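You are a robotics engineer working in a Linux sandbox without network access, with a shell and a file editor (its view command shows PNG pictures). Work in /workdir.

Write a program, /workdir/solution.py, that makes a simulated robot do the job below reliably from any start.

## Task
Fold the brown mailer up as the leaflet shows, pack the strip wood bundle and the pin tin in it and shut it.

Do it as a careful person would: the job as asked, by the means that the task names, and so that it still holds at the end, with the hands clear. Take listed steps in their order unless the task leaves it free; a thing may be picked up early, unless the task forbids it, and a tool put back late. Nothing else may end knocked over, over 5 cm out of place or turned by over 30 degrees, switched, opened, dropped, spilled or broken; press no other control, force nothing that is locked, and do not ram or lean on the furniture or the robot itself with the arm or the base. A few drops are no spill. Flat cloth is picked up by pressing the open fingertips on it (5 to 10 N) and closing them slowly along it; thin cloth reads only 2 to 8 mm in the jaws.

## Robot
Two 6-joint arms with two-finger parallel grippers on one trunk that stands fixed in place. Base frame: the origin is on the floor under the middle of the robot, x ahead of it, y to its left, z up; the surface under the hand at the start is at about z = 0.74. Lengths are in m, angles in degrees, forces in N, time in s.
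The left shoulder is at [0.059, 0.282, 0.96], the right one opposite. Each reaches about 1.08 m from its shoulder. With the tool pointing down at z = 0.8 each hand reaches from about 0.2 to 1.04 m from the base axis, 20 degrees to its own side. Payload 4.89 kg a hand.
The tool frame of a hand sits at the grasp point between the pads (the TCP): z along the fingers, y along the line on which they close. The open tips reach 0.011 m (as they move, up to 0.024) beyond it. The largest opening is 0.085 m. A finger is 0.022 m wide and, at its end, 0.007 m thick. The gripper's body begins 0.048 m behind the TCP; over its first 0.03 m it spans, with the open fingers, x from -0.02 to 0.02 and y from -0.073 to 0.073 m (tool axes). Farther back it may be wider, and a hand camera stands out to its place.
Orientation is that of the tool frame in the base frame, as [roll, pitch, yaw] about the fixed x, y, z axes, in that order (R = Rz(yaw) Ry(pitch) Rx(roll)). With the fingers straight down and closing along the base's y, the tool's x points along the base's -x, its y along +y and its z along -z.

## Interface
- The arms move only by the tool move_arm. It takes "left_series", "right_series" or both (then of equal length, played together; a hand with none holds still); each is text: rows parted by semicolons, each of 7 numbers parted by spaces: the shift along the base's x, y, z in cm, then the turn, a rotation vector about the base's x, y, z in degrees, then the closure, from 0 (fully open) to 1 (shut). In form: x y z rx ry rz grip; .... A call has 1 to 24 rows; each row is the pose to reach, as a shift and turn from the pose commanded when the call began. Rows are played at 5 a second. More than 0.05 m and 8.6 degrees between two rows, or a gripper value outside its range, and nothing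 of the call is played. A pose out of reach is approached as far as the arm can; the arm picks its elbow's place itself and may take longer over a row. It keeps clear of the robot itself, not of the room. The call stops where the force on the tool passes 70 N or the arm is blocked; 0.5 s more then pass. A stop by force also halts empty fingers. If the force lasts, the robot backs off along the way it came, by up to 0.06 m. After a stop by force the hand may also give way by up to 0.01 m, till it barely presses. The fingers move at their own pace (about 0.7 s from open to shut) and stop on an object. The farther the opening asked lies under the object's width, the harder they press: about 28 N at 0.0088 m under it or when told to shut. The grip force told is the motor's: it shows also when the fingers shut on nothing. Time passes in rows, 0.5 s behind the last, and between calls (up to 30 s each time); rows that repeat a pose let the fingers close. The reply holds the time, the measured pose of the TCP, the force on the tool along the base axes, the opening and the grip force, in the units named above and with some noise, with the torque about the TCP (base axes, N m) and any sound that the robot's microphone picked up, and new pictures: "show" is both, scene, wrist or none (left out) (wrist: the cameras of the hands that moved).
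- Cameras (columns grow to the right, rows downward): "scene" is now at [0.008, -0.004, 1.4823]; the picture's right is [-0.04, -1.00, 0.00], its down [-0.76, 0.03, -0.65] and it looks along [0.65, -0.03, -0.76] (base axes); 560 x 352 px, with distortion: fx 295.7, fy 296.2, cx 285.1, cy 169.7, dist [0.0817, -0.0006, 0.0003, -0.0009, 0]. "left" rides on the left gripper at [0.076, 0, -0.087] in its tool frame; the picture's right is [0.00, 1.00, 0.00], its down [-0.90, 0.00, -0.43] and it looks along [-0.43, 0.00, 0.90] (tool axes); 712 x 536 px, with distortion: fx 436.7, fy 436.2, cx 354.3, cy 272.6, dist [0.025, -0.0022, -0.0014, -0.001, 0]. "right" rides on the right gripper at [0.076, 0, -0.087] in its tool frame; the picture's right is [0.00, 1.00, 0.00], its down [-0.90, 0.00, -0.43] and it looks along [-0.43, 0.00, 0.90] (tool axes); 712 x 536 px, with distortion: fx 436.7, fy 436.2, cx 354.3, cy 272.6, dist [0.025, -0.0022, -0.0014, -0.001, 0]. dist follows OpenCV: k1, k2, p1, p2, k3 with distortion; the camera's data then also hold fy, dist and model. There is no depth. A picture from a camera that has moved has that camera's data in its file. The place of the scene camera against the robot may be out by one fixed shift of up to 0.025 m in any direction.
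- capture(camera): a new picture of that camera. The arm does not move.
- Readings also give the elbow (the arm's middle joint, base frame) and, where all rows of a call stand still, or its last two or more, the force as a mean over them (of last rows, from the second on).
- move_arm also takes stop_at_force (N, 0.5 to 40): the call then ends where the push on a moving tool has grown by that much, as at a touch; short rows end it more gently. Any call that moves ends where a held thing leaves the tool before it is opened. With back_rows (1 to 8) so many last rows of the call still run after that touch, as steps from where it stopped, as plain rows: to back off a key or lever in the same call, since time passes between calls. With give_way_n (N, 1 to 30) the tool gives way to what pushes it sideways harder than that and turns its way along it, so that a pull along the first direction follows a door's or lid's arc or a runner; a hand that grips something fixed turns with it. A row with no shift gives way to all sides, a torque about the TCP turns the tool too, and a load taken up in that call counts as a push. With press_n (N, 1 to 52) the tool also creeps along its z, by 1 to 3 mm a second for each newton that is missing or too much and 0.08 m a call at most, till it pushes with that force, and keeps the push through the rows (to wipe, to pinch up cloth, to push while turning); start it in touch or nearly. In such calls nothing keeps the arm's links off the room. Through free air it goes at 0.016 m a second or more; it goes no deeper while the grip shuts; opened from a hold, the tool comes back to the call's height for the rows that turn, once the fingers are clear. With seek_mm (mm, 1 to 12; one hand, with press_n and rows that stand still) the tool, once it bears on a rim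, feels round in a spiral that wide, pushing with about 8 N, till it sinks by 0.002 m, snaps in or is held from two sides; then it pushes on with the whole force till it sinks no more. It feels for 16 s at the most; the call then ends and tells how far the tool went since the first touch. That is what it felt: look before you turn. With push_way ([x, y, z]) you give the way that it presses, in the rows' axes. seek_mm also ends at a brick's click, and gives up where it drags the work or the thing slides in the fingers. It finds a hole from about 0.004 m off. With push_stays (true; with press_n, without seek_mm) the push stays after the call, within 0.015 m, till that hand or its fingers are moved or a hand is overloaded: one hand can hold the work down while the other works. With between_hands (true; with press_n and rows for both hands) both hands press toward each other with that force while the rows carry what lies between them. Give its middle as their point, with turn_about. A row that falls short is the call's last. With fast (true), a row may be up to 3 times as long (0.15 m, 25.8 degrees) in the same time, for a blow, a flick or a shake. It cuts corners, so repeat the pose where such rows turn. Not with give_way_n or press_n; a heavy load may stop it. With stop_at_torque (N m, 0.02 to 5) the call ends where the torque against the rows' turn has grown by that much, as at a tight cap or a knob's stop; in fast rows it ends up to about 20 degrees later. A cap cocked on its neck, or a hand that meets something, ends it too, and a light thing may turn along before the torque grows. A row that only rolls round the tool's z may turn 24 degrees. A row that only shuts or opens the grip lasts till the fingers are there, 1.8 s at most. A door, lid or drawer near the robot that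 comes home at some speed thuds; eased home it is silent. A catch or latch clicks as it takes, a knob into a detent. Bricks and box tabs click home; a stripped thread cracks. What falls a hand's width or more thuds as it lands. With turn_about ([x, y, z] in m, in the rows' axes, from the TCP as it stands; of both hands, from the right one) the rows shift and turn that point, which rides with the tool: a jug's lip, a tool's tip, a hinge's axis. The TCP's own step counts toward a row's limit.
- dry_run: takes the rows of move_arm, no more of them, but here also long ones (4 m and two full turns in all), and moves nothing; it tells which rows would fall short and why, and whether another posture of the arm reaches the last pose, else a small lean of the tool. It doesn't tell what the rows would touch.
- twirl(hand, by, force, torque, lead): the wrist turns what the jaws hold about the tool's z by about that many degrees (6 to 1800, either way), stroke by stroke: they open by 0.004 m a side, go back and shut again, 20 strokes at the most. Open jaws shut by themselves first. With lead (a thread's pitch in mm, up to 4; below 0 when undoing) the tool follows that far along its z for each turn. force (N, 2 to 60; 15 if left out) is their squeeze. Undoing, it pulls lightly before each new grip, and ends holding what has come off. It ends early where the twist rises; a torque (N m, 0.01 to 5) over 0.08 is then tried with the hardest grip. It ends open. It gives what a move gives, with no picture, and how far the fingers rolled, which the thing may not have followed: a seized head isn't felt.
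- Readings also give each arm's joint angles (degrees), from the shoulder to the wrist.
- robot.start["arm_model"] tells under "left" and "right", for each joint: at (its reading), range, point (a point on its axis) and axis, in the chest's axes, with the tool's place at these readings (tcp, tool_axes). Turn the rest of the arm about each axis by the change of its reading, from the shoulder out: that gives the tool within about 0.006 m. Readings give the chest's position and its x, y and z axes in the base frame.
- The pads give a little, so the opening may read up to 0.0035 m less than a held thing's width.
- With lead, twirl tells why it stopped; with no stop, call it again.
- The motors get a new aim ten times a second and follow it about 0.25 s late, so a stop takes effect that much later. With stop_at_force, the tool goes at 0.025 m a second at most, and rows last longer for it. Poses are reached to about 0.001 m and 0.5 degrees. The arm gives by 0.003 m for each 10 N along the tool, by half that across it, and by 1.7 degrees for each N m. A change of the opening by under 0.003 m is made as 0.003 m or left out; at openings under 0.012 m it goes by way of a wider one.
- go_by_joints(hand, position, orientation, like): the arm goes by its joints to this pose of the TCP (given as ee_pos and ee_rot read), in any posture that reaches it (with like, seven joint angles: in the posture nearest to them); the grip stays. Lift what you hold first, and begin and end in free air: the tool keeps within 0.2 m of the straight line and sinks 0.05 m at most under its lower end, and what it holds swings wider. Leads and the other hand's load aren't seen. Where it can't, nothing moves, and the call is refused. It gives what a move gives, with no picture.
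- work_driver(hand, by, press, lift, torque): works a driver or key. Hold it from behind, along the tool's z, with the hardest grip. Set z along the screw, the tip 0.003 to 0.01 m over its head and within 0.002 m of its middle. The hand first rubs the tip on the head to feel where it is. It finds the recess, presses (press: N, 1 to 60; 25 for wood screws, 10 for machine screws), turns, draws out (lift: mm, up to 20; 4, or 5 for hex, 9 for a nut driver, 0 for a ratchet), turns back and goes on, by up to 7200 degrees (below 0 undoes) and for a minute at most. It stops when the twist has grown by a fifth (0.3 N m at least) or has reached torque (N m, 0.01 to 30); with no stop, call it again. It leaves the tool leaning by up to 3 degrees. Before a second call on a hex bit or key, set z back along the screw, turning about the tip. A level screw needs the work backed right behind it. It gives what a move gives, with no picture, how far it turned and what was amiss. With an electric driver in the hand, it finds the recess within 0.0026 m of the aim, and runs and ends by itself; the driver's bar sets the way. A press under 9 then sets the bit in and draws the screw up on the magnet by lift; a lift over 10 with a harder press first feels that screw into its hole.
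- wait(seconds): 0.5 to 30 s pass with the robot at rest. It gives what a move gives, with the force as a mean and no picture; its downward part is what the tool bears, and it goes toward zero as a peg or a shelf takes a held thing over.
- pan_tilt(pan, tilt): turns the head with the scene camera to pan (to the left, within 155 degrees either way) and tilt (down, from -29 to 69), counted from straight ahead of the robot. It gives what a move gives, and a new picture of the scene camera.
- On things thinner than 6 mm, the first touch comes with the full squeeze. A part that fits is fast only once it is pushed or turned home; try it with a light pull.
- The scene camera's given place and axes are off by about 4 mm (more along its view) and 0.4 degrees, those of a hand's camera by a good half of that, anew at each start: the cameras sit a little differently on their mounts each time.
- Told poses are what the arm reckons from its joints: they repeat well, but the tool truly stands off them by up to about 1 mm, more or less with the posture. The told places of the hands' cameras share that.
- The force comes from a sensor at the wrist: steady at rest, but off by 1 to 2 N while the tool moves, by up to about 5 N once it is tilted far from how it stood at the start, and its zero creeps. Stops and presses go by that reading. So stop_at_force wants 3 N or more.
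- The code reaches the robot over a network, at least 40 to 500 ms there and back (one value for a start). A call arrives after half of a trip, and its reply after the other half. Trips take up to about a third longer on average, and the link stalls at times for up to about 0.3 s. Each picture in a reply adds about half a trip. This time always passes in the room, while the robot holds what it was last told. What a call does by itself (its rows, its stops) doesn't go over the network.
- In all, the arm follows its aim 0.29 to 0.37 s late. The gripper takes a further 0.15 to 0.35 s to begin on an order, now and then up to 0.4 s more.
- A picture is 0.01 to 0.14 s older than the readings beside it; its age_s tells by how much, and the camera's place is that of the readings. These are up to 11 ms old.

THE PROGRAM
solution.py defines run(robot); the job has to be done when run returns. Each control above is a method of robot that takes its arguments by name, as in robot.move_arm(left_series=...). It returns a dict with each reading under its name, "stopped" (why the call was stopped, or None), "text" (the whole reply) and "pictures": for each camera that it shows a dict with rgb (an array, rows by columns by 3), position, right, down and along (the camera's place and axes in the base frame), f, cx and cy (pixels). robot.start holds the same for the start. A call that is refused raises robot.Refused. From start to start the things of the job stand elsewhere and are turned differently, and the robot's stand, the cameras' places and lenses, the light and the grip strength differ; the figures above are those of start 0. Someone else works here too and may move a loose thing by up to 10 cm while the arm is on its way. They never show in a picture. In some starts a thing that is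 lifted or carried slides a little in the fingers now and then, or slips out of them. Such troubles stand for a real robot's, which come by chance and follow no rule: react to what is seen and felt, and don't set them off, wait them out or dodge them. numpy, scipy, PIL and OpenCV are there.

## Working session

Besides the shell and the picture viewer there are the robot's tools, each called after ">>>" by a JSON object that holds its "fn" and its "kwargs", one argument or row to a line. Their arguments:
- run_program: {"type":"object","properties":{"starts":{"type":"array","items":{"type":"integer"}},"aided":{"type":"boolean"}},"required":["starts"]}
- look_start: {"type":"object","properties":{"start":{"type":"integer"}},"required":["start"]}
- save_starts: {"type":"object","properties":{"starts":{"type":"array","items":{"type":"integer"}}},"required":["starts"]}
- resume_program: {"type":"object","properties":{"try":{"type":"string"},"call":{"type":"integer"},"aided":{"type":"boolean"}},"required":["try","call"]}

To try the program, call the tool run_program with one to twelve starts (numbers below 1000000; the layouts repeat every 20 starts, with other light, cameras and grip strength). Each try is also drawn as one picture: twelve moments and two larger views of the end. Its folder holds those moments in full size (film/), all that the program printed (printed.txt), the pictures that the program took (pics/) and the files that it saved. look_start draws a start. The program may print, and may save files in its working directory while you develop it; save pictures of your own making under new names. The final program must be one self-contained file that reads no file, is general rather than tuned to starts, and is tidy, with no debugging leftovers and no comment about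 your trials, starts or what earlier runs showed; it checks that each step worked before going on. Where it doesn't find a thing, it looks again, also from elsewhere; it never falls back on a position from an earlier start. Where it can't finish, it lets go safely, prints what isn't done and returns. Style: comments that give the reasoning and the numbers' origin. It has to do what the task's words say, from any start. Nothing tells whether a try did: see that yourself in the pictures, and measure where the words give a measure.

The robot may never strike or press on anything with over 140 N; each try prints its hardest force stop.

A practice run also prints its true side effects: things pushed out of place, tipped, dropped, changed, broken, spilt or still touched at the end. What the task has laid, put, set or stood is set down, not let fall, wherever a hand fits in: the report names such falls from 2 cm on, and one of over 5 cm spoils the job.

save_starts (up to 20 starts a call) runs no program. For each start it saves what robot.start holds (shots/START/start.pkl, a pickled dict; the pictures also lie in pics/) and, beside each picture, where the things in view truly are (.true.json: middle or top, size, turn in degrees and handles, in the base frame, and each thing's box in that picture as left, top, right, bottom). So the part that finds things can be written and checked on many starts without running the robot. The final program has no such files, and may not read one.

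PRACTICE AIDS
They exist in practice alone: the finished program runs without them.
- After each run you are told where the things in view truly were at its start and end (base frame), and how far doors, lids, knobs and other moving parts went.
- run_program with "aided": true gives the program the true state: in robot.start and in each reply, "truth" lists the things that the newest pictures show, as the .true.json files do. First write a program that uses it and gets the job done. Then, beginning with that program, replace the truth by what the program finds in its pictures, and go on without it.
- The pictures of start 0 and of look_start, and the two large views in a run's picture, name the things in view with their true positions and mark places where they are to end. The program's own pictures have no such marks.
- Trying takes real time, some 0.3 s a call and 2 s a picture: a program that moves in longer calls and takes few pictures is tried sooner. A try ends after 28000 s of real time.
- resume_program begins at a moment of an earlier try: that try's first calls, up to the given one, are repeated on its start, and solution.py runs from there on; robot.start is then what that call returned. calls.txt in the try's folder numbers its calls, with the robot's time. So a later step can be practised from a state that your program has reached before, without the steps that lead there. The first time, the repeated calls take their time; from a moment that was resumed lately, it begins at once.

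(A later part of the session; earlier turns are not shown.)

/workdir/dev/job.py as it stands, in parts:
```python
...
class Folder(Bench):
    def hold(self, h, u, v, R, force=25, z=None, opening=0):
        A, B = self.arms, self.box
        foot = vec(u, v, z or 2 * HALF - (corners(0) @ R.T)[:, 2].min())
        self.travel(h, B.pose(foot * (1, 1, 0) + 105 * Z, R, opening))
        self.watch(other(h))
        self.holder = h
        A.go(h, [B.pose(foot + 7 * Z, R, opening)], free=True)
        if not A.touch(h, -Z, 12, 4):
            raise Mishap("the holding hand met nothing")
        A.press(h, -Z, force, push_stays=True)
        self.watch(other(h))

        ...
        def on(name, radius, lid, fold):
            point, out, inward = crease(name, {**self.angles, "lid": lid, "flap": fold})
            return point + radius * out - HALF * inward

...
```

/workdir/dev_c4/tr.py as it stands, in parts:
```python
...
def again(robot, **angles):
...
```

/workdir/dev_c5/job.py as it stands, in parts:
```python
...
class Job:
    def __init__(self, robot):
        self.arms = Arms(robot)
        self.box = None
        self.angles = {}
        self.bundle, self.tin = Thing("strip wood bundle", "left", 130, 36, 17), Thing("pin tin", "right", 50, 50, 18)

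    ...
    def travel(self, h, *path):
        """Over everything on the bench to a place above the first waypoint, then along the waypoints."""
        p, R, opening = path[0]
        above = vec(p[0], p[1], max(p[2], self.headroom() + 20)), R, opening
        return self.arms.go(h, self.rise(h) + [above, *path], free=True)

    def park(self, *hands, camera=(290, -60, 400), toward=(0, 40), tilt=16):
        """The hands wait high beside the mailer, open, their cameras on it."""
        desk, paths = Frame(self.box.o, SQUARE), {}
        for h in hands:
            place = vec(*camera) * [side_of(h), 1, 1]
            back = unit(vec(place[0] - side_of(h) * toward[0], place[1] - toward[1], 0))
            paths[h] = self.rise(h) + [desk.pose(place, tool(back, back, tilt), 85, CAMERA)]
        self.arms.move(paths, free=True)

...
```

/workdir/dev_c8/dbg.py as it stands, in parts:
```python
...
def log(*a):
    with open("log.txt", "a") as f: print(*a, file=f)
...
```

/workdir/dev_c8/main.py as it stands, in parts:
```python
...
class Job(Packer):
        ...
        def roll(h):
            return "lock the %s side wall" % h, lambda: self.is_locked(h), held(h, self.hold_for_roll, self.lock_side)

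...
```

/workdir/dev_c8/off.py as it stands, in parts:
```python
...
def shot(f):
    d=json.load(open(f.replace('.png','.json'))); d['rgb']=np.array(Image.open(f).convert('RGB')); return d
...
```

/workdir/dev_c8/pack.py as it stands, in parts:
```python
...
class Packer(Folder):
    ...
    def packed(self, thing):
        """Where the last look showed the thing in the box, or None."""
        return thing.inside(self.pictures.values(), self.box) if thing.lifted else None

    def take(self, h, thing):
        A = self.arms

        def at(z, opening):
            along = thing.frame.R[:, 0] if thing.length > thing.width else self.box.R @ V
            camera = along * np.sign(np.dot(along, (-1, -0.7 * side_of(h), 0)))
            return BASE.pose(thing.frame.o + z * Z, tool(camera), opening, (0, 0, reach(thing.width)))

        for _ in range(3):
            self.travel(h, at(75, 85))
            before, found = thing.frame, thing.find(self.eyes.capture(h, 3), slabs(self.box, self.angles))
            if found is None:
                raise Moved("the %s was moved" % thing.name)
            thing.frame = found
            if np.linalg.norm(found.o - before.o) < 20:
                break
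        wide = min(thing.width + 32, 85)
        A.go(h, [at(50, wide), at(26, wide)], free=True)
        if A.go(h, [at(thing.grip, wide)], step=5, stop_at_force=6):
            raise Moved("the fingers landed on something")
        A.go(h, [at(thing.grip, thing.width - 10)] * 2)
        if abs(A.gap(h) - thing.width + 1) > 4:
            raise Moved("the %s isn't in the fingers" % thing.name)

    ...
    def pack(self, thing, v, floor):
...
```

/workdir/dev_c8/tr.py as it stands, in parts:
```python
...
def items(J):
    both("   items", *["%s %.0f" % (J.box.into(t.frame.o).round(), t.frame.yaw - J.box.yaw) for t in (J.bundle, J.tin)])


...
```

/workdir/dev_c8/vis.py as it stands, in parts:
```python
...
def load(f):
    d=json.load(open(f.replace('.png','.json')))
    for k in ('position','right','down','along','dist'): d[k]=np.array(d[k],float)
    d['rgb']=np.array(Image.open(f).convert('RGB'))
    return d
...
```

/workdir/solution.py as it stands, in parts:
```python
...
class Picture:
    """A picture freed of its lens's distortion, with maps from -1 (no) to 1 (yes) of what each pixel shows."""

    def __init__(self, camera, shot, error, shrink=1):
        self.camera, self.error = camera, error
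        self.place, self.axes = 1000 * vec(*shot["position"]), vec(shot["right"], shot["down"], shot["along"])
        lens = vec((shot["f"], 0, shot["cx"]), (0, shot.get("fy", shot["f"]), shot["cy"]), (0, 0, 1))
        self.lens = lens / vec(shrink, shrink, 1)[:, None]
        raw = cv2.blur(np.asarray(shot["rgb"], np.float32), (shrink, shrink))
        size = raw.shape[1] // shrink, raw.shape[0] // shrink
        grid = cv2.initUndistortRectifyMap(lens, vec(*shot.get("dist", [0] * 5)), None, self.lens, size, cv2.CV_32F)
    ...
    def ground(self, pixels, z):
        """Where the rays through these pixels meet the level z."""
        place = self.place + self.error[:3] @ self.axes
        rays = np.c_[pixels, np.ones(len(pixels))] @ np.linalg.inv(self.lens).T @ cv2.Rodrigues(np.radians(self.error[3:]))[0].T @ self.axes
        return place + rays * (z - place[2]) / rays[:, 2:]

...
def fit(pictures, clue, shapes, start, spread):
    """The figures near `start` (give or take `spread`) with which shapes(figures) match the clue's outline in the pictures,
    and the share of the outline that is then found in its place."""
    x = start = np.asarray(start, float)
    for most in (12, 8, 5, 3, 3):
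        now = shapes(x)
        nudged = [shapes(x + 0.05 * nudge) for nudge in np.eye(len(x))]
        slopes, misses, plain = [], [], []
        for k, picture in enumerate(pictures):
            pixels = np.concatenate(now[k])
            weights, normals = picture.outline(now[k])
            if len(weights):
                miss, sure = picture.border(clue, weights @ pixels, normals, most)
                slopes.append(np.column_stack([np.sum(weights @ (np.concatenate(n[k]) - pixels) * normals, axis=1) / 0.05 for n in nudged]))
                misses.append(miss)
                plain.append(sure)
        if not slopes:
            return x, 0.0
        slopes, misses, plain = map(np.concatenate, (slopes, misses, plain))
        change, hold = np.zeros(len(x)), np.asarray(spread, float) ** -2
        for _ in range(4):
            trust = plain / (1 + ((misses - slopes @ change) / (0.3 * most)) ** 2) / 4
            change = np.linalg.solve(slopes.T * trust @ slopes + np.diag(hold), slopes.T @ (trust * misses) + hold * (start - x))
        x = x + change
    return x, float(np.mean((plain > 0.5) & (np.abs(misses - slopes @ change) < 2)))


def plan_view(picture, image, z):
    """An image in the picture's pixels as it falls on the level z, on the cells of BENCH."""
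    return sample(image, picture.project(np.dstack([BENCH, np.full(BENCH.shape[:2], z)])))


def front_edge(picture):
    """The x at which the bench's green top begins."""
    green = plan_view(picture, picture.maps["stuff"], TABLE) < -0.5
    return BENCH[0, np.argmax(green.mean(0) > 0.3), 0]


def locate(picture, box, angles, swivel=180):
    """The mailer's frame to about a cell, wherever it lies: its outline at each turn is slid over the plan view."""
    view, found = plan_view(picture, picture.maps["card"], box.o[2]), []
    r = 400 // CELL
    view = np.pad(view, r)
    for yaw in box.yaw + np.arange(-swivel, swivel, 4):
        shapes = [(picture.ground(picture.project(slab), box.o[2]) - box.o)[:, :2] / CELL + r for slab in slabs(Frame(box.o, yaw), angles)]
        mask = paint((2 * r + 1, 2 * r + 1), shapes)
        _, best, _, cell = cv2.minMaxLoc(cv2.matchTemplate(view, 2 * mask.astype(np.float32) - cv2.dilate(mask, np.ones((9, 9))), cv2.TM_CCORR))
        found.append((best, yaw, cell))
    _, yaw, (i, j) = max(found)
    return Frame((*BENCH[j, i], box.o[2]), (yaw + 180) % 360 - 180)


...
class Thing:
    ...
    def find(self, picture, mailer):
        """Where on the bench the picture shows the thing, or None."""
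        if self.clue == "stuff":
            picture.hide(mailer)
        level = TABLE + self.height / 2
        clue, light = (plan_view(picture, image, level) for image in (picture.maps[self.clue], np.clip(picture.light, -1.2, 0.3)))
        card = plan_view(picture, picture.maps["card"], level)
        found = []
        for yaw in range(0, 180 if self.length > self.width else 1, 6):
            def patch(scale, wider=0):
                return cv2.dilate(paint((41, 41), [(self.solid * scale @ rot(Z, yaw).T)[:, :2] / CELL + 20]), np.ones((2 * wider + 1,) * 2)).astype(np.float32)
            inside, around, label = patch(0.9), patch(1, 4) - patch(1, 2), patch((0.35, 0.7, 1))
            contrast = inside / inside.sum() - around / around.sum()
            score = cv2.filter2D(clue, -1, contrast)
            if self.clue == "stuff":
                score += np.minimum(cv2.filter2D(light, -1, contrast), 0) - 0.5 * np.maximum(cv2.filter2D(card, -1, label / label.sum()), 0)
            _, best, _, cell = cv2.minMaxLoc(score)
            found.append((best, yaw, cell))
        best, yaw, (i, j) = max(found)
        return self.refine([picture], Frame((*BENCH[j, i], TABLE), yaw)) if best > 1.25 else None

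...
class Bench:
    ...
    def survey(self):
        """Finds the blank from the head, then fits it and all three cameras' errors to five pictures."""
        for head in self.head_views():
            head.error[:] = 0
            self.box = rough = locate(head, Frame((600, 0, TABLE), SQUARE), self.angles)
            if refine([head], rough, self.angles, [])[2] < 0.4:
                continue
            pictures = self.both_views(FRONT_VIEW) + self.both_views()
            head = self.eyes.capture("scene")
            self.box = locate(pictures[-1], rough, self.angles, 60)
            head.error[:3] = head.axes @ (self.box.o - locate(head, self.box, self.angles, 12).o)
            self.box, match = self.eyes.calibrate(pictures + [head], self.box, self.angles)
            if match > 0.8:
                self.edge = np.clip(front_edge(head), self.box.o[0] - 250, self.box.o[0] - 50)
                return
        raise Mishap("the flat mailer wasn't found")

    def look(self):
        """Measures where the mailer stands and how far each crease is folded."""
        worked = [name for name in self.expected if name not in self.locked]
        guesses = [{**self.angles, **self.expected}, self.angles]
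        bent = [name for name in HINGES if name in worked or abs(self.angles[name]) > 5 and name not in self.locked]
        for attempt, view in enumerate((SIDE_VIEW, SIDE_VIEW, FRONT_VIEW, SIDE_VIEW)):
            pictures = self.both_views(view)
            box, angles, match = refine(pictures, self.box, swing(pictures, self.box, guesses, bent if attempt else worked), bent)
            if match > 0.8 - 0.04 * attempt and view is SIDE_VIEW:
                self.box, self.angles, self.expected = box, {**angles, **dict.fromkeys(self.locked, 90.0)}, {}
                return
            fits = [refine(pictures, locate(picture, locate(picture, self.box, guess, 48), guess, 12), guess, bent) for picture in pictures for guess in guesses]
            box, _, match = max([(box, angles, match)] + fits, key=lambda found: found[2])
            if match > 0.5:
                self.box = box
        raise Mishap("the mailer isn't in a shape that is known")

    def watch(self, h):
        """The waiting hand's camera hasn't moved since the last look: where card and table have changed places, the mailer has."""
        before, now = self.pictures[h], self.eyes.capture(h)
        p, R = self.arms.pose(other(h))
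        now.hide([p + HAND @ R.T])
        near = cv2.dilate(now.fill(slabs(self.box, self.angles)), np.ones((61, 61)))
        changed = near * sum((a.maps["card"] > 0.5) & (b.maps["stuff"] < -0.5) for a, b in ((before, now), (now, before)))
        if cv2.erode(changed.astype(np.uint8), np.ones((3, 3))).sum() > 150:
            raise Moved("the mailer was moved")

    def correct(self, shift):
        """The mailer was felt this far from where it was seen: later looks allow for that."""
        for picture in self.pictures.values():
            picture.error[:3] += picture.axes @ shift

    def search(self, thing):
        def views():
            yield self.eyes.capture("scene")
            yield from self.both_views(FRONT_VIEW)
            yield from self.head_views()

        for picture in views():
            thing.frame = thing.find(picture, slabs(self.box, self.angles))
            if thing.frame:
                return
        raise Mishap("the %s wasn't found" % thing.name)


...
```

```bash
cd /workdir; cat > dev/core.py <<'E'
"""Folds the mailer up from its flat blank, packs the wood bundle and the pin tin in it, and shuts it.

Card springs back: a crease keeps only about two thirds of what it was bent beyond 20 degrees. So each panel is bent to
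its crease's limit, near 160 degrees, and then stands about square by itself. One hand works while the other holds the
mailer down. After every step the two hand cameras measure all creases against a model of the blank: the next step starts
from those angles, and a step that didn't take is done again.

Lengths are in mm, angles in degrees, forces in N. A waypoint is (TCP, tool axes, opening) in the base frame.
"""
import math
import re

import cv2
import numpy as np
from scipy.spatial.transform import Rotation as Rot

HANDS = ("left", "right")
X, Y, Z = np.eye(3)
TABLE = 740     # height of the bench's top


def sin(deg): return math.sin(math.radians(deg))
def cos(deg): return math.cos(math.radians(deg))
def vec(*v): return np.array(v, float)
def unit(v): return np.asarray(v, float) / np.linalg.norm(v)
def rot(axis, deg): return cv2.Rodrigues(unit(axis) * math.radians(deg))[0]
def other(hand): return HANDS[hand == "left"]
def side_of(hand): return -1 if hand == "left" else 1


# ---------------------------------------------------------------- the hands
def tool(camera, lean=None, deg=0.0):
    """Tool axes: fingers down with the camera toward `camera`, then the wrist leant toward `lean`."""
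    x = unit(camera)
    R = np.column_stack([x, np.cross(-Z, x), -Z])
    return R if lean is None else rot(np.cross(Z, lean), deg) @ R


def reach(opening):
    """How far the finger ends stand beyond the TCP: they swing on 57 mm links, from 11 when open to 24 when shut."""
    return 23.8 - 57 * (0.9943 - math.sqrt(1 - (opening / 114 - 0.106) ** 2))


def backed(waypoint, by):
    """The waypoint, drawn back along the fingers."""
    p, R, opening = waypoint
    return p - by * R[:, 2], R, opening


# The shut fingers' corners in tool axes, from between their ends: 22 wide, each 6.5 thick, and 12.5 from 5 mm farther up.
TIPS = vec(*[(x, s * y, z) for x in (-11, 11) for s in (-1, 1) for y, z in ((0, 0), (6.5, 0), (12.5, -5))])


class Frame:
    """A place and a turn on the bench."""

    def __init__(self, origin, yaw):
        self.o, self.yaw, self.R = np.array(origin, float), yaw, rot(Z, yaw)

    def out(self, q): return self.o + np.asarray(q, float) @ self.R.T
    def into(self, p): return (np.asarray(p, float) - self.o) @ self.R

    def pose(self, q, R, opening=0.0, at=None):
        """Waypoint that has the tool's point `at` (if None, between the finger ends) at q; q and R are in this frame."""
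        at = vec(0, 0, reach(opening)) if at is None else np.asarray(at, float)
        return self.out(q) - self.R @ R @ at, self.R @ R, opening


class Mishap(Exception):
    """Something didn't go as planned: the hands let go, and the robot looks before it tries again."""


class Arms:
    """Turns paths of waypoints into move_arm's rows. Those count from the commanded pose, which `aim` keeps track of."""

    def __init__(self, robot):
        self.robot = robot
        self.last = robot.start
        self.aim = {h: self.pose(h) for h in HANDS}
        self.opening = {h: min(85.0, self.gap(h)) for h in HANDS}
        self.carrying, self.blocked, self.clicks = False, False, 0

    def pose(self, h):
        return 1000 * vec(*self.last[h + "_ee_pos"]), Rot.from_euler("xyz", self.last[h + "_ee_rot"], degrees=True).as_matrix()

    def point(self, h, at=None):
        """Where the tool's point `at` (if None, between the finger ends) is measured to be."""
        p, R = self.pose(h)
        return p + R @ (vec(0, 0, reach(self.opening[h])) if at is None else np.asarray(at, float))

    def force(self, h): return vec(*self.last[h + "_contact_force"])
    def gap(self, h): return 1000 * self.last[h + "_opening"]
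    def here(self, h, opening=None): return (*self.aim[h], self.opening[h] if opening is None else opening)
    def shifted(self, h, by): return (self.aim[h][0] + by, self.aim[h][1], self.opening[h])

    def rows(self, h, path, step, turn):
        """The path, cut into pieces of at most `step` mm and `turn` degrees."""
        p, R = self.aim[h]
        rows = []
        for q, S, opening in path:
            rv = Rot.from_matrix(S @ R.T).as_rotvec()
            n = max(1, math.ceil(max(np.linalg.norm(q - p) / step, math.degrees(np.linalg.norm(rv)) / turn) - 1e-6))
            rows += [(p + (q - p) * i / n, Rot.from_rotvec(rv * i / n).as_matrix() @ R, opening) for i in range(1, n + 1)]
            p, R = q, S
        return rows

    def text(self, h, row):
        (p0, R0), (p, R, opening) = self.aim[h], row
        numbers = *(p - p0) / 10, *Rot.from_matrix(R @ R0.T).as_rotvec(degrees=True), 1 - opening / 85
        return " ".join("%.4f" % number for number in numbers)

    def play(self, plans, free, options):
        """One call of move_arm. Returns why it stopped, if it did."""
        series = {h + "_series": ";".join(self.text(h, row) for row in rows) for h, rows in plans.items()}
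        self.last = self.robot.move_arm(**series, **options)
        self.clicks += "click" in self.last["text"]
        stopped = self.last["stopped"] or ("out of reach" if "out of reach" in self.last["text"] else None)
        self.blocked = "leant on" in self.last["text"] and bool(stopped)
        for h, rows in plans.items():
            start = self.aim[h][0]
            p, R, self.opening[h] = rows[-1]
            now, turned = self.pose(h)
            if stopped and "row's line" in stopped and np.linalg.norm(p - start) > 0:
                # A touch leaves the commanded pose on the line that it was following.
                way = unit(p - start)
                p = start + way * np.dot(now - start, way)
            elif stopped:
                p, R = now, turned
            elif "press_n" in options:
                # The robot crept on by itself, to beyond the measured pose by the arm's give (mm for each N).
                way = vec(*options["push_way"])
                give = 0.15 + 0.3 * np.dot(way, R[:, 2]) ** 2
                p = p + way * (np.dot(now - p, way) - give * np.dot(self.force(h), way))
            elif free:
                # In free air the hand stands where it is told, so the readings mend any slip in this reckoning.
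                p = now if np.linalg.norm(p - now) > 2 else (p + now) / 2
                R = Rot.from_rotvec(Rot.from_matrix(turned @ R.T).as_rotvec() / 2).as_matrix() @ R
            self.aim[h] = p, R
        return stopped

    def move(self, paths, step=40.0, turn=8.0, free=False, **options):
        """Plays the hands' paths together, 24 rows a call; `free` says that they end touching nothing.
        Returns whether stop_at_force ended them. Any other stop is a mishap."""
        while True:
            plans = {h: self.rows(h, path, step, turn) for h, path in paths.items()}
            n = max(len(rows) for rows in plans.values())
            plans = {h: rows + rows[-1:] * (n - len(rows)) for h, rows in plans.items()}
            done = min(n, 24)
            stopped = self.play({h: rows[:done] for h, rows in plans.items()}, free and done == n, options)
            if stopped and "left the tool" in stopped and not self.carrying:
                # A panel that leaves the fingers is taken for a lost load: the path goes on from that row.
                row = re.search(r"row (\d+)", stopped)
                done, stopped = (int(row.group(1)) if row else done) - 1, None
            if stopped and "as was asked" not in stopped:
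                raise Mishap(stopped)
            if stopped or done == n:
                return stopped is not None
            paths = {}
            for h, rows in plans.items():
                crept = self.aim[h][0] - rows[done - 1][0] if "press_n" in options and done else 0
                paths[h] = [(p + crept, R, opening) for p, R, opening in rows[done:]]

    def go(self, h, path, **options):
        return self.move({h: path}, **options)

    def touch(self, h, way, most, force=3.0):
        """Feels along `way` for `most` mm. The rows are short, as a stop takes effect a third of a second late."""
        return self.go(h, [self.shifted(h, unit(way) * most)], step=1.5, stop_at_force=force)

    def press(self, h, way, force, rows=4, **options):
        self.go(h, [self.here(h)] * rows, press_n=force, push_way=[float(v) for v in unit(way)], **options)
E
cat > dev/model.py <<'E'


# ---------------------------------------------------------------- the mailer
# Box frame: origin under the middle of the base, u to the right, v toward the lid, z up.
# The sizes are those of the flat blank, as measured in close pictures.
U, V = X, Y
HALF = 1.4      # half the card's thickness; the creases lie in its middle
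SQUARE = -90    # the box frame's turn when the front wall faces the robot


def blank():
    """Each panel as name: (parent, a point on its crease, the way outward, outline), all as the blank lies flat."""
    def whole(half):
        return half + [(-u, v) for u, v in reversed(half)]

    panels = {
        "base": (None, None, None, whole([(95.5, -51.5), (95.5, 51.5)])),
        "front": ("base", (0, -51.5), (0, -1), whole([(92.5, -112.3), (92.5, -51.5)])),
        "back": ("base", (0, 51.5), (0, 1), whole([(92.5, 51.5), (92.5, 112.3)])),
        "lid": ("back", (0, 112.3), (0, 1), whole([(84.5, 112.3), (84.5, 211.5)])),
        "flap": ("lid", (0, 211.5), (0, 1), whole([(80, 211.5), (80, 244.5), (73.5, 260), (58, 266.5)]))}
    for hand in HANDS:
        s = side_of(hand)
        # A side wall is a strip of three panels, which rolls over the ears; its tab locks in a slot of the base.
        parts = {
            "outer": ("base", 95.5, 0, [(95.5, -53), (156.5, -53), (156.5, 53), (95.5, 53)]),
            "top": (hand + " outer", 156.5, 0, [(156.5, -49), (163.5, -49), (163.5, 49), (156.5, 49)]),
            "inner": (hand + " top", 163.5, 0, [(163.5, -49), (222.5, -46), (222.5, 46), (163.5, 49)]),
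            "front ear": ("front", 92.5, -51.5, [(92.5, -110), (115, -110), (140, -94), (140, -54), (92.5, -54)]),
            "back ear": ("back", 92.5, 51.5, [(92.5, 54), (140, 54), (140, 94), (115, 110), (92.5, 110)]),
            "wing": ("lid", 84.5, 112.3, [(84.5, 114), (104, 120), (119.5, 132), (136.5, 159), (136.5, 187), (84.5, 205)])}
        for name, (parent, u, v, outline) in parts.items():
            panels[hand + " " + name] = (parent, (s * u, v), (s, 0), [(s * a, b) for a, b in outline[::s]])
    return panels


def prism(outline, height):
    return vec(*[(u, v, z) for u, v in outline for z in (0, height)])


PANELS = blank()
HINGES = list(PANELS)[1:]   # a crease has its panel's name; its angle is 0 when flat and 90 in the finished box
SLABS = {name: prism(outline, 2 * HALF) for name, (_, _, _, outline) in PANELS.items()}


def placed(angles):
    """Each panel's (R, t) that takes its flat points to the box frame."""
    poses = {}
    for name, (parent, point, out, _) in PANELS.items():
        if parent is None:
            poses[name] = np.eye(3), np.zeros(3)
        else:
            R, t = poses[parent]
            S, p = rot((out[1], -out[0], 0), angles.get(name, 0.0)), vec(*point, HALF)
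            poses[name] = R @ S, t + R @ (p - S @ p)
    return poses


def crease(name, angles):
    """A point on the panel's crease, the way outward along the panel, and the way it folds (its inner normal)."""
    R, t = placed(angles)[name]
    _, point, out, _ = PANELS[name]
    return t + R @ vec(*point, HALF), R @ vec(*out, 0), R[:, 2]


def slabs(box, angles):
    """The corners of each panel, in the base frame."""
    return [box.out(SLABS[name] @ R.T + t) for name, (R, t) in placed(angles).items()]
E
cat > dev/see.py <<'E'


# ---------------------------------------------------------------- seeing
# A hand's camera in its tool frame, and boxes round the open fingers, which are always in its picture.
CAMERA = vec(76, 0, -87)
CAMERA_AXES = vec((0, 1, 0), (-0.902, 0, -0.431), (-0.431, 0, 0.902))
FINGERS = [vec(*[(x * w, s * y, z) for x in (-1, 1) for w, ys, z in ((12, (39, 52), 14), (18, (39, 80), -45)) for y in ys])
           for s in (-1, 1)]
# The cells of a plan view of all that the hands can reach, and the finished box's opening in the box frame.
CELL = 5
BENCH = np.dstack(np.meshgrid(np.arange(200, 1000, CELL), np.arange(-700, 700, CELL))).astype(float)
MOUTH = vec((86, 48, 60), (-86, 48, 60), (-86, -48, 60), (86, -48, 60))


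def paint(size, shapes):
    """A mask of the shapes' convex hulls, drawn to a sixteenth of a pixel."""
    mask = np.zeros(size, np.uint8)
    for shape in shapes:
        cv2.fillConvexPoly(mask, cv2.convexHull(np.round(16 * np.clip(shape, -3000, 3000)).astype(np.int32)), 1, shift=4)
    return mask


def sample(image, pixels):
    return cv2.remap(image, np.ascontiguousarray(pixels, np.float32), None, cv2.INTER_LINEAR)


class Picture:
    """A picture freed of its lens's distortion, with maps from -1 (no) to 1 (yes) of what each pixel shows.
    `error` is how the camera sits off its told place: a shift and a turn in its own axes."""

    def __init__(self, camera, shot, error, shrink=1):
        self.camera, self.error = camera, error
        self.place, self.axes = 1000 * vec(*shot["position"]), vec(shot["right"], shot["down"], shot["along"])
        lens = vec((shot["f"], 0, shot["cx"]), (0, shot.get("fy", shot["f"]), shot["cy"]), (0, 0, 1))
        self.lens = lens / vec(shrink, shrink, 1)[:, None]
        raw = cv2.blur(np.asarray(shot["rgb"], np.float32), (shrink, shrink))
        size = raw.shape[1] // shrink, raw.shape[0] // shrink
        grid = cv2.initUndistortRectifyMap(lens, vec(*shot.get("dist", [0] * 5)), None, self.lens, size, cv2.CV_32F)
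        rgb = cv2.remap(raw, *grid, cv2.INTER_LINEAR, borderMode=cv2.BORDER_REPLICATE)
        self.seen = np.zeros(rgb.shape[:2], np.uint8)
        self.seen[3:-3, 3:-3] = 1
        if camera in HANDS:
            self.seen[self.fill([(finger - CAMERA) @ CAMERA_AXES.T @ self.axes + self.place for finger in FINGERS]) > 0] = 0
        # Colours are taken as log ratios to the bench's top, the greenest part of any picture, so that brightness and
        # colour cast drop out. Each threshold lies about midway between the thing's colour and its surroundings'.
        coarse = cv2.blur(rgb, (9, 9))[::4, ::4]
        green = np.log(coarse + 100) @ (-0.7, 1, -0.3)
        table = np.log(np.median(coarse[green > np.percentile(green, 85)], axis=0) + 6)
        r, g, b = cv2.split(np.log(cv2.GaussianBlur(rgb, (0, 0), 0.6) + 6) - table)
        self.light = g
        self.maps = {name: np.clip(value, -1, 1) * self.seen for name, value in (
            ("card", np.minimum((r - b - 0.26) / 0.12, (r - g - 0.21) / 0.1)),
            ("stuff", (r - g - 0.16) / 0.1),                                            # anything but the green top
            ("blue", (b - (r + g) / 2 - 0.3) / 0.2),                                    # the tin
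            ("pale", np.minimum((0.24 - np.abs(r - b)) / 0.1, (g + 0.6) / 0.2)))}       # the bundle's label

    def project(self, points, error=None):
        error = self.error if error is None else error
        q = ((points - self.place) @ self.axes.T - error[:3]) @ cv2.Rodrigues(np.radians(error[3:]))[0] @ self.lens.T
        return q[..., :2] / np.maximum(q[..., 2:], 5)

    def ground(self, pixels, z):
        """Where the rays through these pixels meet the level z."""
        place = self.place + self.error[:3] @ self.axes
        axes = cv2.Rodrigues(np.radians(self.error[3:]))[0].T @ self.axes
        rays = np.c_[pixels, np.ones(len(pixels))] @ np.linalg.inv(self.lens).T @ axes
        return place + rays * (z - place[2]) / rays[:, 2:]

    def fill(self, solids):
        return paint(self.seen.shape, [self.project(solid) for solid in solids])

    def hide(self, solids):
        shown = 1 - cv2.dilate(self.fill(solids), np.ones((5, 5)))
        self.seen, self.maps = self.seen * shown, {name: image * shown for name, image in self.maps.items()}

    def score(self, clue, solids):
        return cv2.sumElems(cv2.bitwise_and(self.maps[clue], self.maps[clue], mask=self.fill(solids)))[0]

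    def outline(self, shapes):
        """Points 4 pixels apart on the common outline of convex shapes, as weights of their corners, and the normals there."""
        mask, pixels = paint(self.seen.shape, shapes), np.concatenate(shapes)
        weights, normals, first = [np.zeros((0, len(pixels)))], [np.zeros((0, 2))], 0
        for shape in shapes:
            hull = first + cv2.convexHull(shape.astype(np.float32), returnPoints=False)[:, 0]
            first += len(shape)
            for a, b in zip(hull, np.roll(hull, -1)):
                along = pixels[b] - pixels[a]
                n = round(min(np.linalg.norm(along), 600) / 4 + 0.1)
                if n:
                    w = np.zeros((n, len(pixels)))
                    w[:, b] = (np.arange(n) + 0.5) / n
                    w[:, a] = 1 - w[:, b]
                    weights.append(w)
                    normals.append(np.tile(unit((along[1], -along[0])), (n, 1)))
        weights, normals = np.concatenate(weights), np.concatenate(normals)
        if not len(weights):
            return weights, normals
        # An edge counts only where no other shape lies just outside it and nothing hides it.
        across = (weights @ pixels)[:, None] + normals[:, None] * vec(-4, 2, 4)[:, None]
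        keep = (sample(mask, across)[:, 1:].max(1) == 0) & (sample(self.seen, across).min(1) > 0)
        return weights[keep], normals[keep]

    def border(self, clue, points, normals, most):
        """How far along the normals the clue ends, within `most` pixels, and how plainly (0 to 1)."""
        steps = np.arange(-most - 3, most + 3.1, 0.5)
        lines = points[:, None] + normals[:, None] * steps[:, None]
        sideways = normals[:, None, ::-1] * (1, -1)
        profile = np.mean([sample(self.maps[clue], lines + k * sideways) for k in (-1.3, 0, 1.3)], axis=0)
        windows = np.lib.stride_tricks.sliding_window_view(profile, 13, axis=1)
        inner, outer = windows[..., :4].mean(2), windows[..., 9:].mean(2)
        drop = windows[..., :6].mean(2) - windows[..., 7:].mean(2) - 0.5 * (steps[6:-6] / most) ** 2
        each, best = np.arange(len(points)), drop.argmax(1)
        inner, outer = inner[each, best], outer[each, best]
        share = (windows[each, best, 4:9].mean(1) - outer) / np.maximum(inner - outer, 0.5)
        miss = steps[6 + best] + 2.5 * (share - 0.5)
        # Blur lends the brighter side's colour to the darker one, which shifts the border by up to a pixel.
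        bright = sample(self.light, points[:, None] + normals[:, None] * (miss[:, None] + (-1.5, 1.5))[..., None]) @ (1, -1)
        return miss - np.clip(0.8 * (bright - 0.3), -0.8, 0.8), np.clip(np.minimum(inner, -outer) * 2, 0, 1)


def fit(pictures, clue, shapes, start, spread):
    """The figures near `start` (give or take `spread`) with which shapes(figures) match the clue's outline in the pictures,
    and the share of that outline which is then found in its place. Robust least squares, with an ever narrower search."""
    x = start = np.asarray(start, float)
    for most in (12, 8, 5, 3, 3):
        now = shapes(x)
        nudged = [shapes(x + 0.05 * nudge) for nudge in np.eye(len(x))]
        slopes, misses, plain = [], [], []
        for k, picture in enumerate(pictures):
            pixels = np.concatenate(now[k])
            weights, normals = picture.outline(now[k])
            if len(weights):
                miss, sure = picture.border(clue, weights @ pixels, normals, most)
                moves = [weights @ (np.concatenate(n[k]) - pixels) for n in nudged]
                slopes.append(np.column_stack([np.sum(move * normals, axis=1) / 0.05 for move in moves]))
                misses.append(miss)
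                plain.append(sure)
        if not slopes:
            return x, 0.0
        slopes, misses, plain = map(np.concatenate, (slopes, misses, plain))
        change, hold = np.zeros(len(x)), np.asarray(spread, float) ** -2
        for _ in range(4):
            trust = plain / (1 + ((misses - slopes @ change) / (0.3 * most)) ** 2) / 4
            change = np.linalg.solve(slopes.T * trust @ slopes + np.diag(hold), slopes.T @ (trust * misses) + hold * (start - x))
        x = x + change
    return x, float(np.mean((plain > 0.5) & (np.abs(misses - slopes @ change) < 2)))


def plan_view(picture, image, z):
    """An image in the picture's pixels as it falls on the level z, on the cells of BENCH."""
    return sample(image, picture.project(np.dstack([BENCH, np.full(BENCH.shape[:2], z)])))


def front_edge(picture):
    """The x at which the bench's green top begins."""
    green = plan_view(picture, picture.maps["stuff"], TABLE) < -0.5
    return BENCH[0, np.argmax(green.mean(0) > 0.3), 0]


def locate(picture, box, angles, swivel=180):
    """The mailer's frame to about a cell, wherever it lies: its outline at each turn is slid over the plan view."""
    r = 400 // CELL
    view, found = np.pad(plan_view(picture, picture.maps["card"], TABLE), r), []
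    for yaw in box.yaw + np.arange(-swivel, swivel, 4):
        shadows = [picture.ground(picture.project(slab), TABLE) for slab in slabs(Frame(box.o, yaw), angles)]
        mask = paint((2 * r + 1, 2 * r + 1), [(shadow - box.o)[:, :2] / CELL + r for shadow in shadows])
        pattern = 2 * mask.astype(np.float32) - cv2.dilate(mask, np.ones((9, 9)))    # card within, none just around it
        _, best, _, cell = cv2.minMaxLoc(cv2.matchTemplate(view, pattern, cv2.TM_CCORR))
        found.append((best, yaw, cell))
    _, yaw, (i, j) = max(found)
    return Frame((*BENCH[j, i], TABLE), (yaw + 180) % 360 - 180)


def swing(pictures, box, guesses, names):
    """The crease angles, roughly: from each guess, each named crease is tried over its whole swing, for what covers most
    card and least else. Where the pictures can't tell, the nearest guess wins, and the first one before the others."""
    def worth(angles):
        solids = slabs(box, angles)
        off = np.abs([[angles[name] - guess[name] for name in names] for guess in guesses])
        return sum(picture.score("card", solids) for picture in pictures) - 10 * off.min(0).sum() - 2 * off[0].sum()

    results = []
    for angles in guesses:
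        for steps in (np.arange(-120, 121, 10), np.arange(-8, 9, 4)):
            for name in names:
                angles = max(({**angles, name: np.clip(angles[name] + step, -90, 91)} for step in steps), key=worth)
        results.append(angles)
    return max(results, key=worth)


def refine(pictures, box, angles, bent):
    """The mailer's frame and crease angles, finely, and how well they match. Only the `bent` creases may change much."""
    def shapes(x):
        solids = slabs(Frame((x[0], x[1], TABLE), x[2]), dict(zip(HINGES, x[3:])))
        return [[picture.project(solid) for solid in solids] for picture in pictures]

    start = [*box.o[:2], box.yaw] + [angles[name] for name in HINGES]
    x, match = fit(pictures, "card", shapes, start, [10, 10, 3] + [8 if name in bent else 0.7 for name in HINGES])
    return Frame((x[0], x[1], TABLE), x[2]), dict(zip(HINGES, x[3:])), match


class Eyes:
    def __init__(self, robot):
        self.robot = robot
        self.errors = {camera: np.zeros(6) for camera in ("scene", *HANDS)}

    def capture(self, camera, shrink=1):
        return Picture(camera, self.robot.capture(camera=camera)["pictures"][camera], self.errors[camera], shrink)

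    def calibrate(self, pictures, box, angles):
        """The blank serves as a target: its place and the cameras' errors are fitted together, within their told spreads."""
        cameras = list(self.errors)

        def shapes(x):
            solids = slabs(Frame((x[0], x[1], TABLE), x[2]), angles)
            errors = dict(zip(cameras, x[3:].reshape(-1, 6)))
            return [[picture.project(solid, errors[picture.camera]) for solid in solids] for picture in pictures]

        spread = [30, 30, 5] + [15] * 3 + [0.5] * 3 + ([2.5] * 3 + [0.3] * 3) * 2
        x, match = fit(pictures, "card", shapes, np.r_[box.o[:2], box.yaw, np.zeros(18)], spread)
        for camera, error in zip(cameras, x[3:].reshape(-1, 6)):
            self.errors[camera][:] = error
        return Frame((x[0], x[1], TABLE), x[2]), match


class Thing:
    """A thing to pack. `clue` is the map that shows it on the bench, `mark` the one that shows it against card,
    and `grip` how high above its underside the finger ends hold it."""

    def __init__(self, name, clue, mark, outline, height, grip):
        self.name, self.clue, self.mark, self.solid, self.grip = name, clue, mark, prism(outline, height), grip
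        self.length, self.width, self.height = np.ptp(self.solid, axis=0)
        self.frame, self.lifted = None, False

    def inside(self, pictures, box):
        """Where in the box frame the thing's mark is, if the rays from two pictures meet below the rim; else None."""
        rays = []
        for picture in pictures:
            mask = picture.fill([box.out(MOUTH)]) * (picture.maps[self.mark] > 0)
            mask = cv2.morphologyEx(cv2.morphologyEx(mask, cv2.MORPH_CLOSE, np.ones((3, 3))), cv2.MORPH_OPEN, np.ones((7, 7)))
            if mask.sum() < 200:
                return None
            middle = np.argwhere(mask).mean(0)[None, ::-1]
            rays.append([box.into(picture.ground(middle, TABLE + z)[0]) for z in range(10, 100)])
        first, second = np.array(rays)
        place = ((first + second) / 2)[np.linalg.norm(first - second, axis=1).argmin()]
        return place if place[2] < 55 else None

    def patch(self, yaw, scale, wider=0):
        """The thing's footprint in plan view, scaled and then widened by so many cells."""
        mask = paint((41, 41), [(self.solid * scale @ rot(Z, yaw).T)[:, :2] / CELL + 20])
        return cv2.dilate(mask, np.ones((2 * wider + 1,) * 2)).astype(np.float32)

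    def find(self, picture, mailer):
        """Where on the bench the picture shows the thing, or None."""
        if self.clue == "stuff":
            picture.hide(mailer)
        clue, light, card = (plan_view(picture, image, TABLE + self.height / 2)
                             for image in (picture.maps[self.clue], np.clip(picture.light, -1.2, 0.3), picture.maps["card"]))
        found = []
        for yaw in range(0, 180 if self.length > self.width else 1, 6):
            inside, around = self.patch(yaw, 0.9), self.patch(yaw, 1, 4) - self.patch(yaw, 1, 2)
            contrast = inside / inside.sum() - around / around.sum()
            score = cv2.filter2D(clue, -1, contrast)    # 2 for a perfect match
            if self.clue == "stuff":
                # Unlike a shadow the bundle isn't dark, and unlike other wood it has a label in its middle.
                label = self.patch(yaw, (0.35, 0.7, 1))
                score += np.minimum(cv2.filter2D(light, -1, contrast), 0)
                score -= 0.5 * np.maximum(cv2.filter2D(card, -1, label / label.sum()), 0)
            _, best, _, cell = cv2.minMaxLoc(score)
            found.append((best, yaw, cell))
        best, yaw, (i, j) = max(found)
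        if best <= 1.25:
            return None

        def frame(x):
            return Frame((x[0], x[1], TABLE), x[2])

        x, match = fit([picture], self.clue, lambda x: [[picture.project(frame(x).out(self.solid))]], (*BENCH[j, i], yaw), (20, 20, 10))
        return frame(x) if match > 0.5 else None
E
cat > dev/bench.py <<'E'


# ---------------------------------------------------------------- getting about and looking
BASE = Frame((0, 0, 0), 0)
# Where the right hand's camera waits, from the mailer's middle with the box frame's axes set square (the left one
# mirrors it), the point that the hand faces, and its lean. From the sides the cameras see every crease about end on.
SIDE_VIEW = (290, -60, 400), (0, 40), 16
FRONT_VIEW = (150, -130, 420), (150, 100), 0
# A hull round the gripper and its camera, in tool axes.
HAND = vec(*[(x, s * y, z) for s in (-1, 1)
             for xs, y, z in (((-15, 15), 50, 25), ((-60, 100), 75, -70), ((-60, 100), 60, -260)) for x in xs])


class Bench:
    """What the robot knows of the bench, and how it finds that out."""

    def __init__(self, robot):
        self.robot, self.arms, self.eyes = robot, Arms(robot), Eyes(robot)
        self.box = self.edge = None                 # the box frame, and the x of the bench's front edge
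        self.angles = dict.fromkeys(HINGES, 0.0)    # as last seen
        self.expected = {}                          # the angles that the present step should leave
        self.locked = set()                         # creases that a locked side wall holds square
        self.clicks_before = {}                     # how many clicks had been heard before a side wall was rolled
        self.pictures, self.holder = {}, None       # each hand's last look, and the hand that last held the mailer
        self.bundle = Thing("strip wood bundle", "stuff", "pale", [(65, 18), (-65, 18), (-65, -18), (65, -18)], 17, 6)
        self.tin = Thing("pin tin", "blue", "blue", [(25 * cos(a), 25 * sin(a)) for a in range(0, 360, 30)], 18, 2.5)

    def headroom(self):
        """A height at which the finger ends pass over the mailer, both as it was seen and as the step leaves it."""
        solids = slabs(self.box, self.angles) + slabs(self.box, {**self.angles, **self.expected})
        return max(np.concatenate(solids)[:, 2].max(), TABLE + 62) + 35

    def rise(self, h):
        A = self.arms
        return [A.shifted(h, max(self.headroom() - A.point(h)[2], 0) * Z)]

    def travel(self, h, *path):
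        """Over everything on the bench to a place above the first waypoint, then along the waypoints."""
        p, R, opening = path[0]
        above = vec(p[0], p[1], max(p[2], self.headroom() + 20)), R, opening
        self.arms.go(h, self.rise(h) + [above, *path], free=True)

    def park(self, *hands, view=SIDE_VIEW):
        """The hands wait high beside the mailer, open, their cameras on it."""
        (u, v, z), toward, tilt = view
        desk, paths = Frame(self.box.o, SQUARE), {}
        for h in hands:
            s = side_of(h)
            back = unit((s * (u - toward[0]), v - toward[1], 0))
            goal = desk.pose(vec(s * u, v, z), tool(back, back, tilt), 85, CAMERA)
            if np.linalg.norm(goal[0] - self.arms.aim[h][0]) > 5:
                paths[h] = self.rise(h) + [goal]
        if paths:
            self.arms.move(paths, free=True)

    def both_views(self, view=SIDE_VIEW):
        self.park(*HANDS, view=view)
        self.pictures = {h: self.eyes.capture(h) for h in HANDS}
        return list(self.pictures.values())

    def head_views(self):
        """The head's picture and, for as long as more are asked for, others to the left, the right and nearer by."""
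        yield self.eyes.capture("scene")
        for pan, tilt in ((25, 50), (-25, 50), (0, 62), (0, 50)):
            self.robot.pan_tilt(pan=pan, tilt=tilt)
            yield self.eyes.capture("scene")

    def survey(self):
        """Finds the blank from the head, then fits it and all three cameras' errors to five pictures."""
        for head in self.head_views():
            head.error[:] = 0
            self.box = rough = locate(head, Frame((*BENCH.mean((0, 1)), TABLE), SQUARE), self.angles)
            if refine([head], rough, self.angles, [])[2] < 0.4:
                continue
            pictures = self.both_views(FRONT_VIEW) + self.both_views()
            head = self.eyes.capture("scene")
            self.box = locate(pictures[-1], rough, self.angles, 60)
            # The head may be 25 mm out, more than the fine fit can find; the hand's camera shows by how much.
            head.error[:3] = head.axes @ (self.box.o - locate(head, self.box, self.angles, 12).o)
            self.box, match = self.eyes.calibrate(pictures + [head], self.box, self.angles)
            if match > 0.8:
                # Whatever the picture says, the bench reaches under the blank's base.
                self.edge = np.clip(front_edge(head), self.box.o[0] - 250, self.box.o[0] - 50)
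                return
        raise Mishap("the flat mailer wasn't found")

    def look(self):
        """Measures where the mailer stands and how far each crease is folded. A true fit matches about nine tenths of the
        outline; with a poor one the mailer is sought anew, also from the front, and all folded creases are doubted."""
        worked = [name for name in self.expected if name not in self.locked]
        bent = [name for name in HINGES if name in worked or abs(self.angles[name]) > 5 and name not in self.locked]
        guesses = [{**self.angles, **self.expected}, self.angles]
        for attempt, view in enumerate((SIDE_VIEW, SIDE_VIEW, FRONT_VIEW, SIDE_VIEW)):
            pictures = self.both_views(view)
            rough = swing(pictures, self.box, guesses, bent if attempt else worked)
            box, angles, match = refine(pictures, self.box, rough, bent)
            if match > 0.8 - 0.04 * attempt and view is SIDE_VIEW:
                self.box, self.angles, self.expected = box, {**angles, **dict.fromkeys(self.locked, 90.0)}, {}
                return
            fits = [refine(pictures, locate(picture, locate(picture, self.box, guess, 48), guess, 12), guess, bent)
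                    for picture in pictures for guess in guesses]
            box, _, match = max([(box, angles, match)] + fits, key=lambda found: found[2])
            if match > 0.5:
                self.box = box
        raise Mishap("the mailer isn't in a shape that is known")

    def watch(self, h):
        """Makes sure that nobody has moved the mailer since the last look. The waiting hand's camera has stood still
        since, so card and bench must not have changed places in its picture, save behind the other hand."""
        before, now = self.pictures[h], self.eyes.capture(h)
        p, R = self.arms.pose(other(h))
        now.hide([p + HAND @ R.T])
        near = cv2.dilate(now.fill(slabs(self.box, self.angles)), np.ones((61, 61)))
        changed = near * sum((a.maps["card"] > 0.5) & (b.maps["stuff"] < -0.5) for a, b in ((before, now), (now, before)))
        if cv2.erode(changed.astype(np.uint8), np.ones((3, 3))).sum() > 150:
            raise Mishap("the mailer was moved")

    def correct(self, shift):
        """The mailer was felt this far from where it was seen: later looks allow for that."""
        for picture in self.pictures.values():
            picture.error[:3] += picture.axes @ shift

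    def search(self, thing):
        """Finds a thing on the bench: from the head, else from both hands, else with the head turned."""
        def views():
            yield self.eyes.capture("scene")
            yield from self.both_views(FRONT_VIEW)
            yield from self.head_views()

        for picture in views():
            thing.frame = thing.find(picture, slabs(self.box, self.angles))
            if thing.frame:
                return
        raise Mishap("the %s wasn't found" % thing.name)
E
sed -i 's/raise Moved(/raise Mishap(/' dev/pack.py; sed -i 's/corners(0)/TIPS/g' dev/job.py; python3 dev/same.py | diff - tmp/base.txt && echo same
```

```text
same
```

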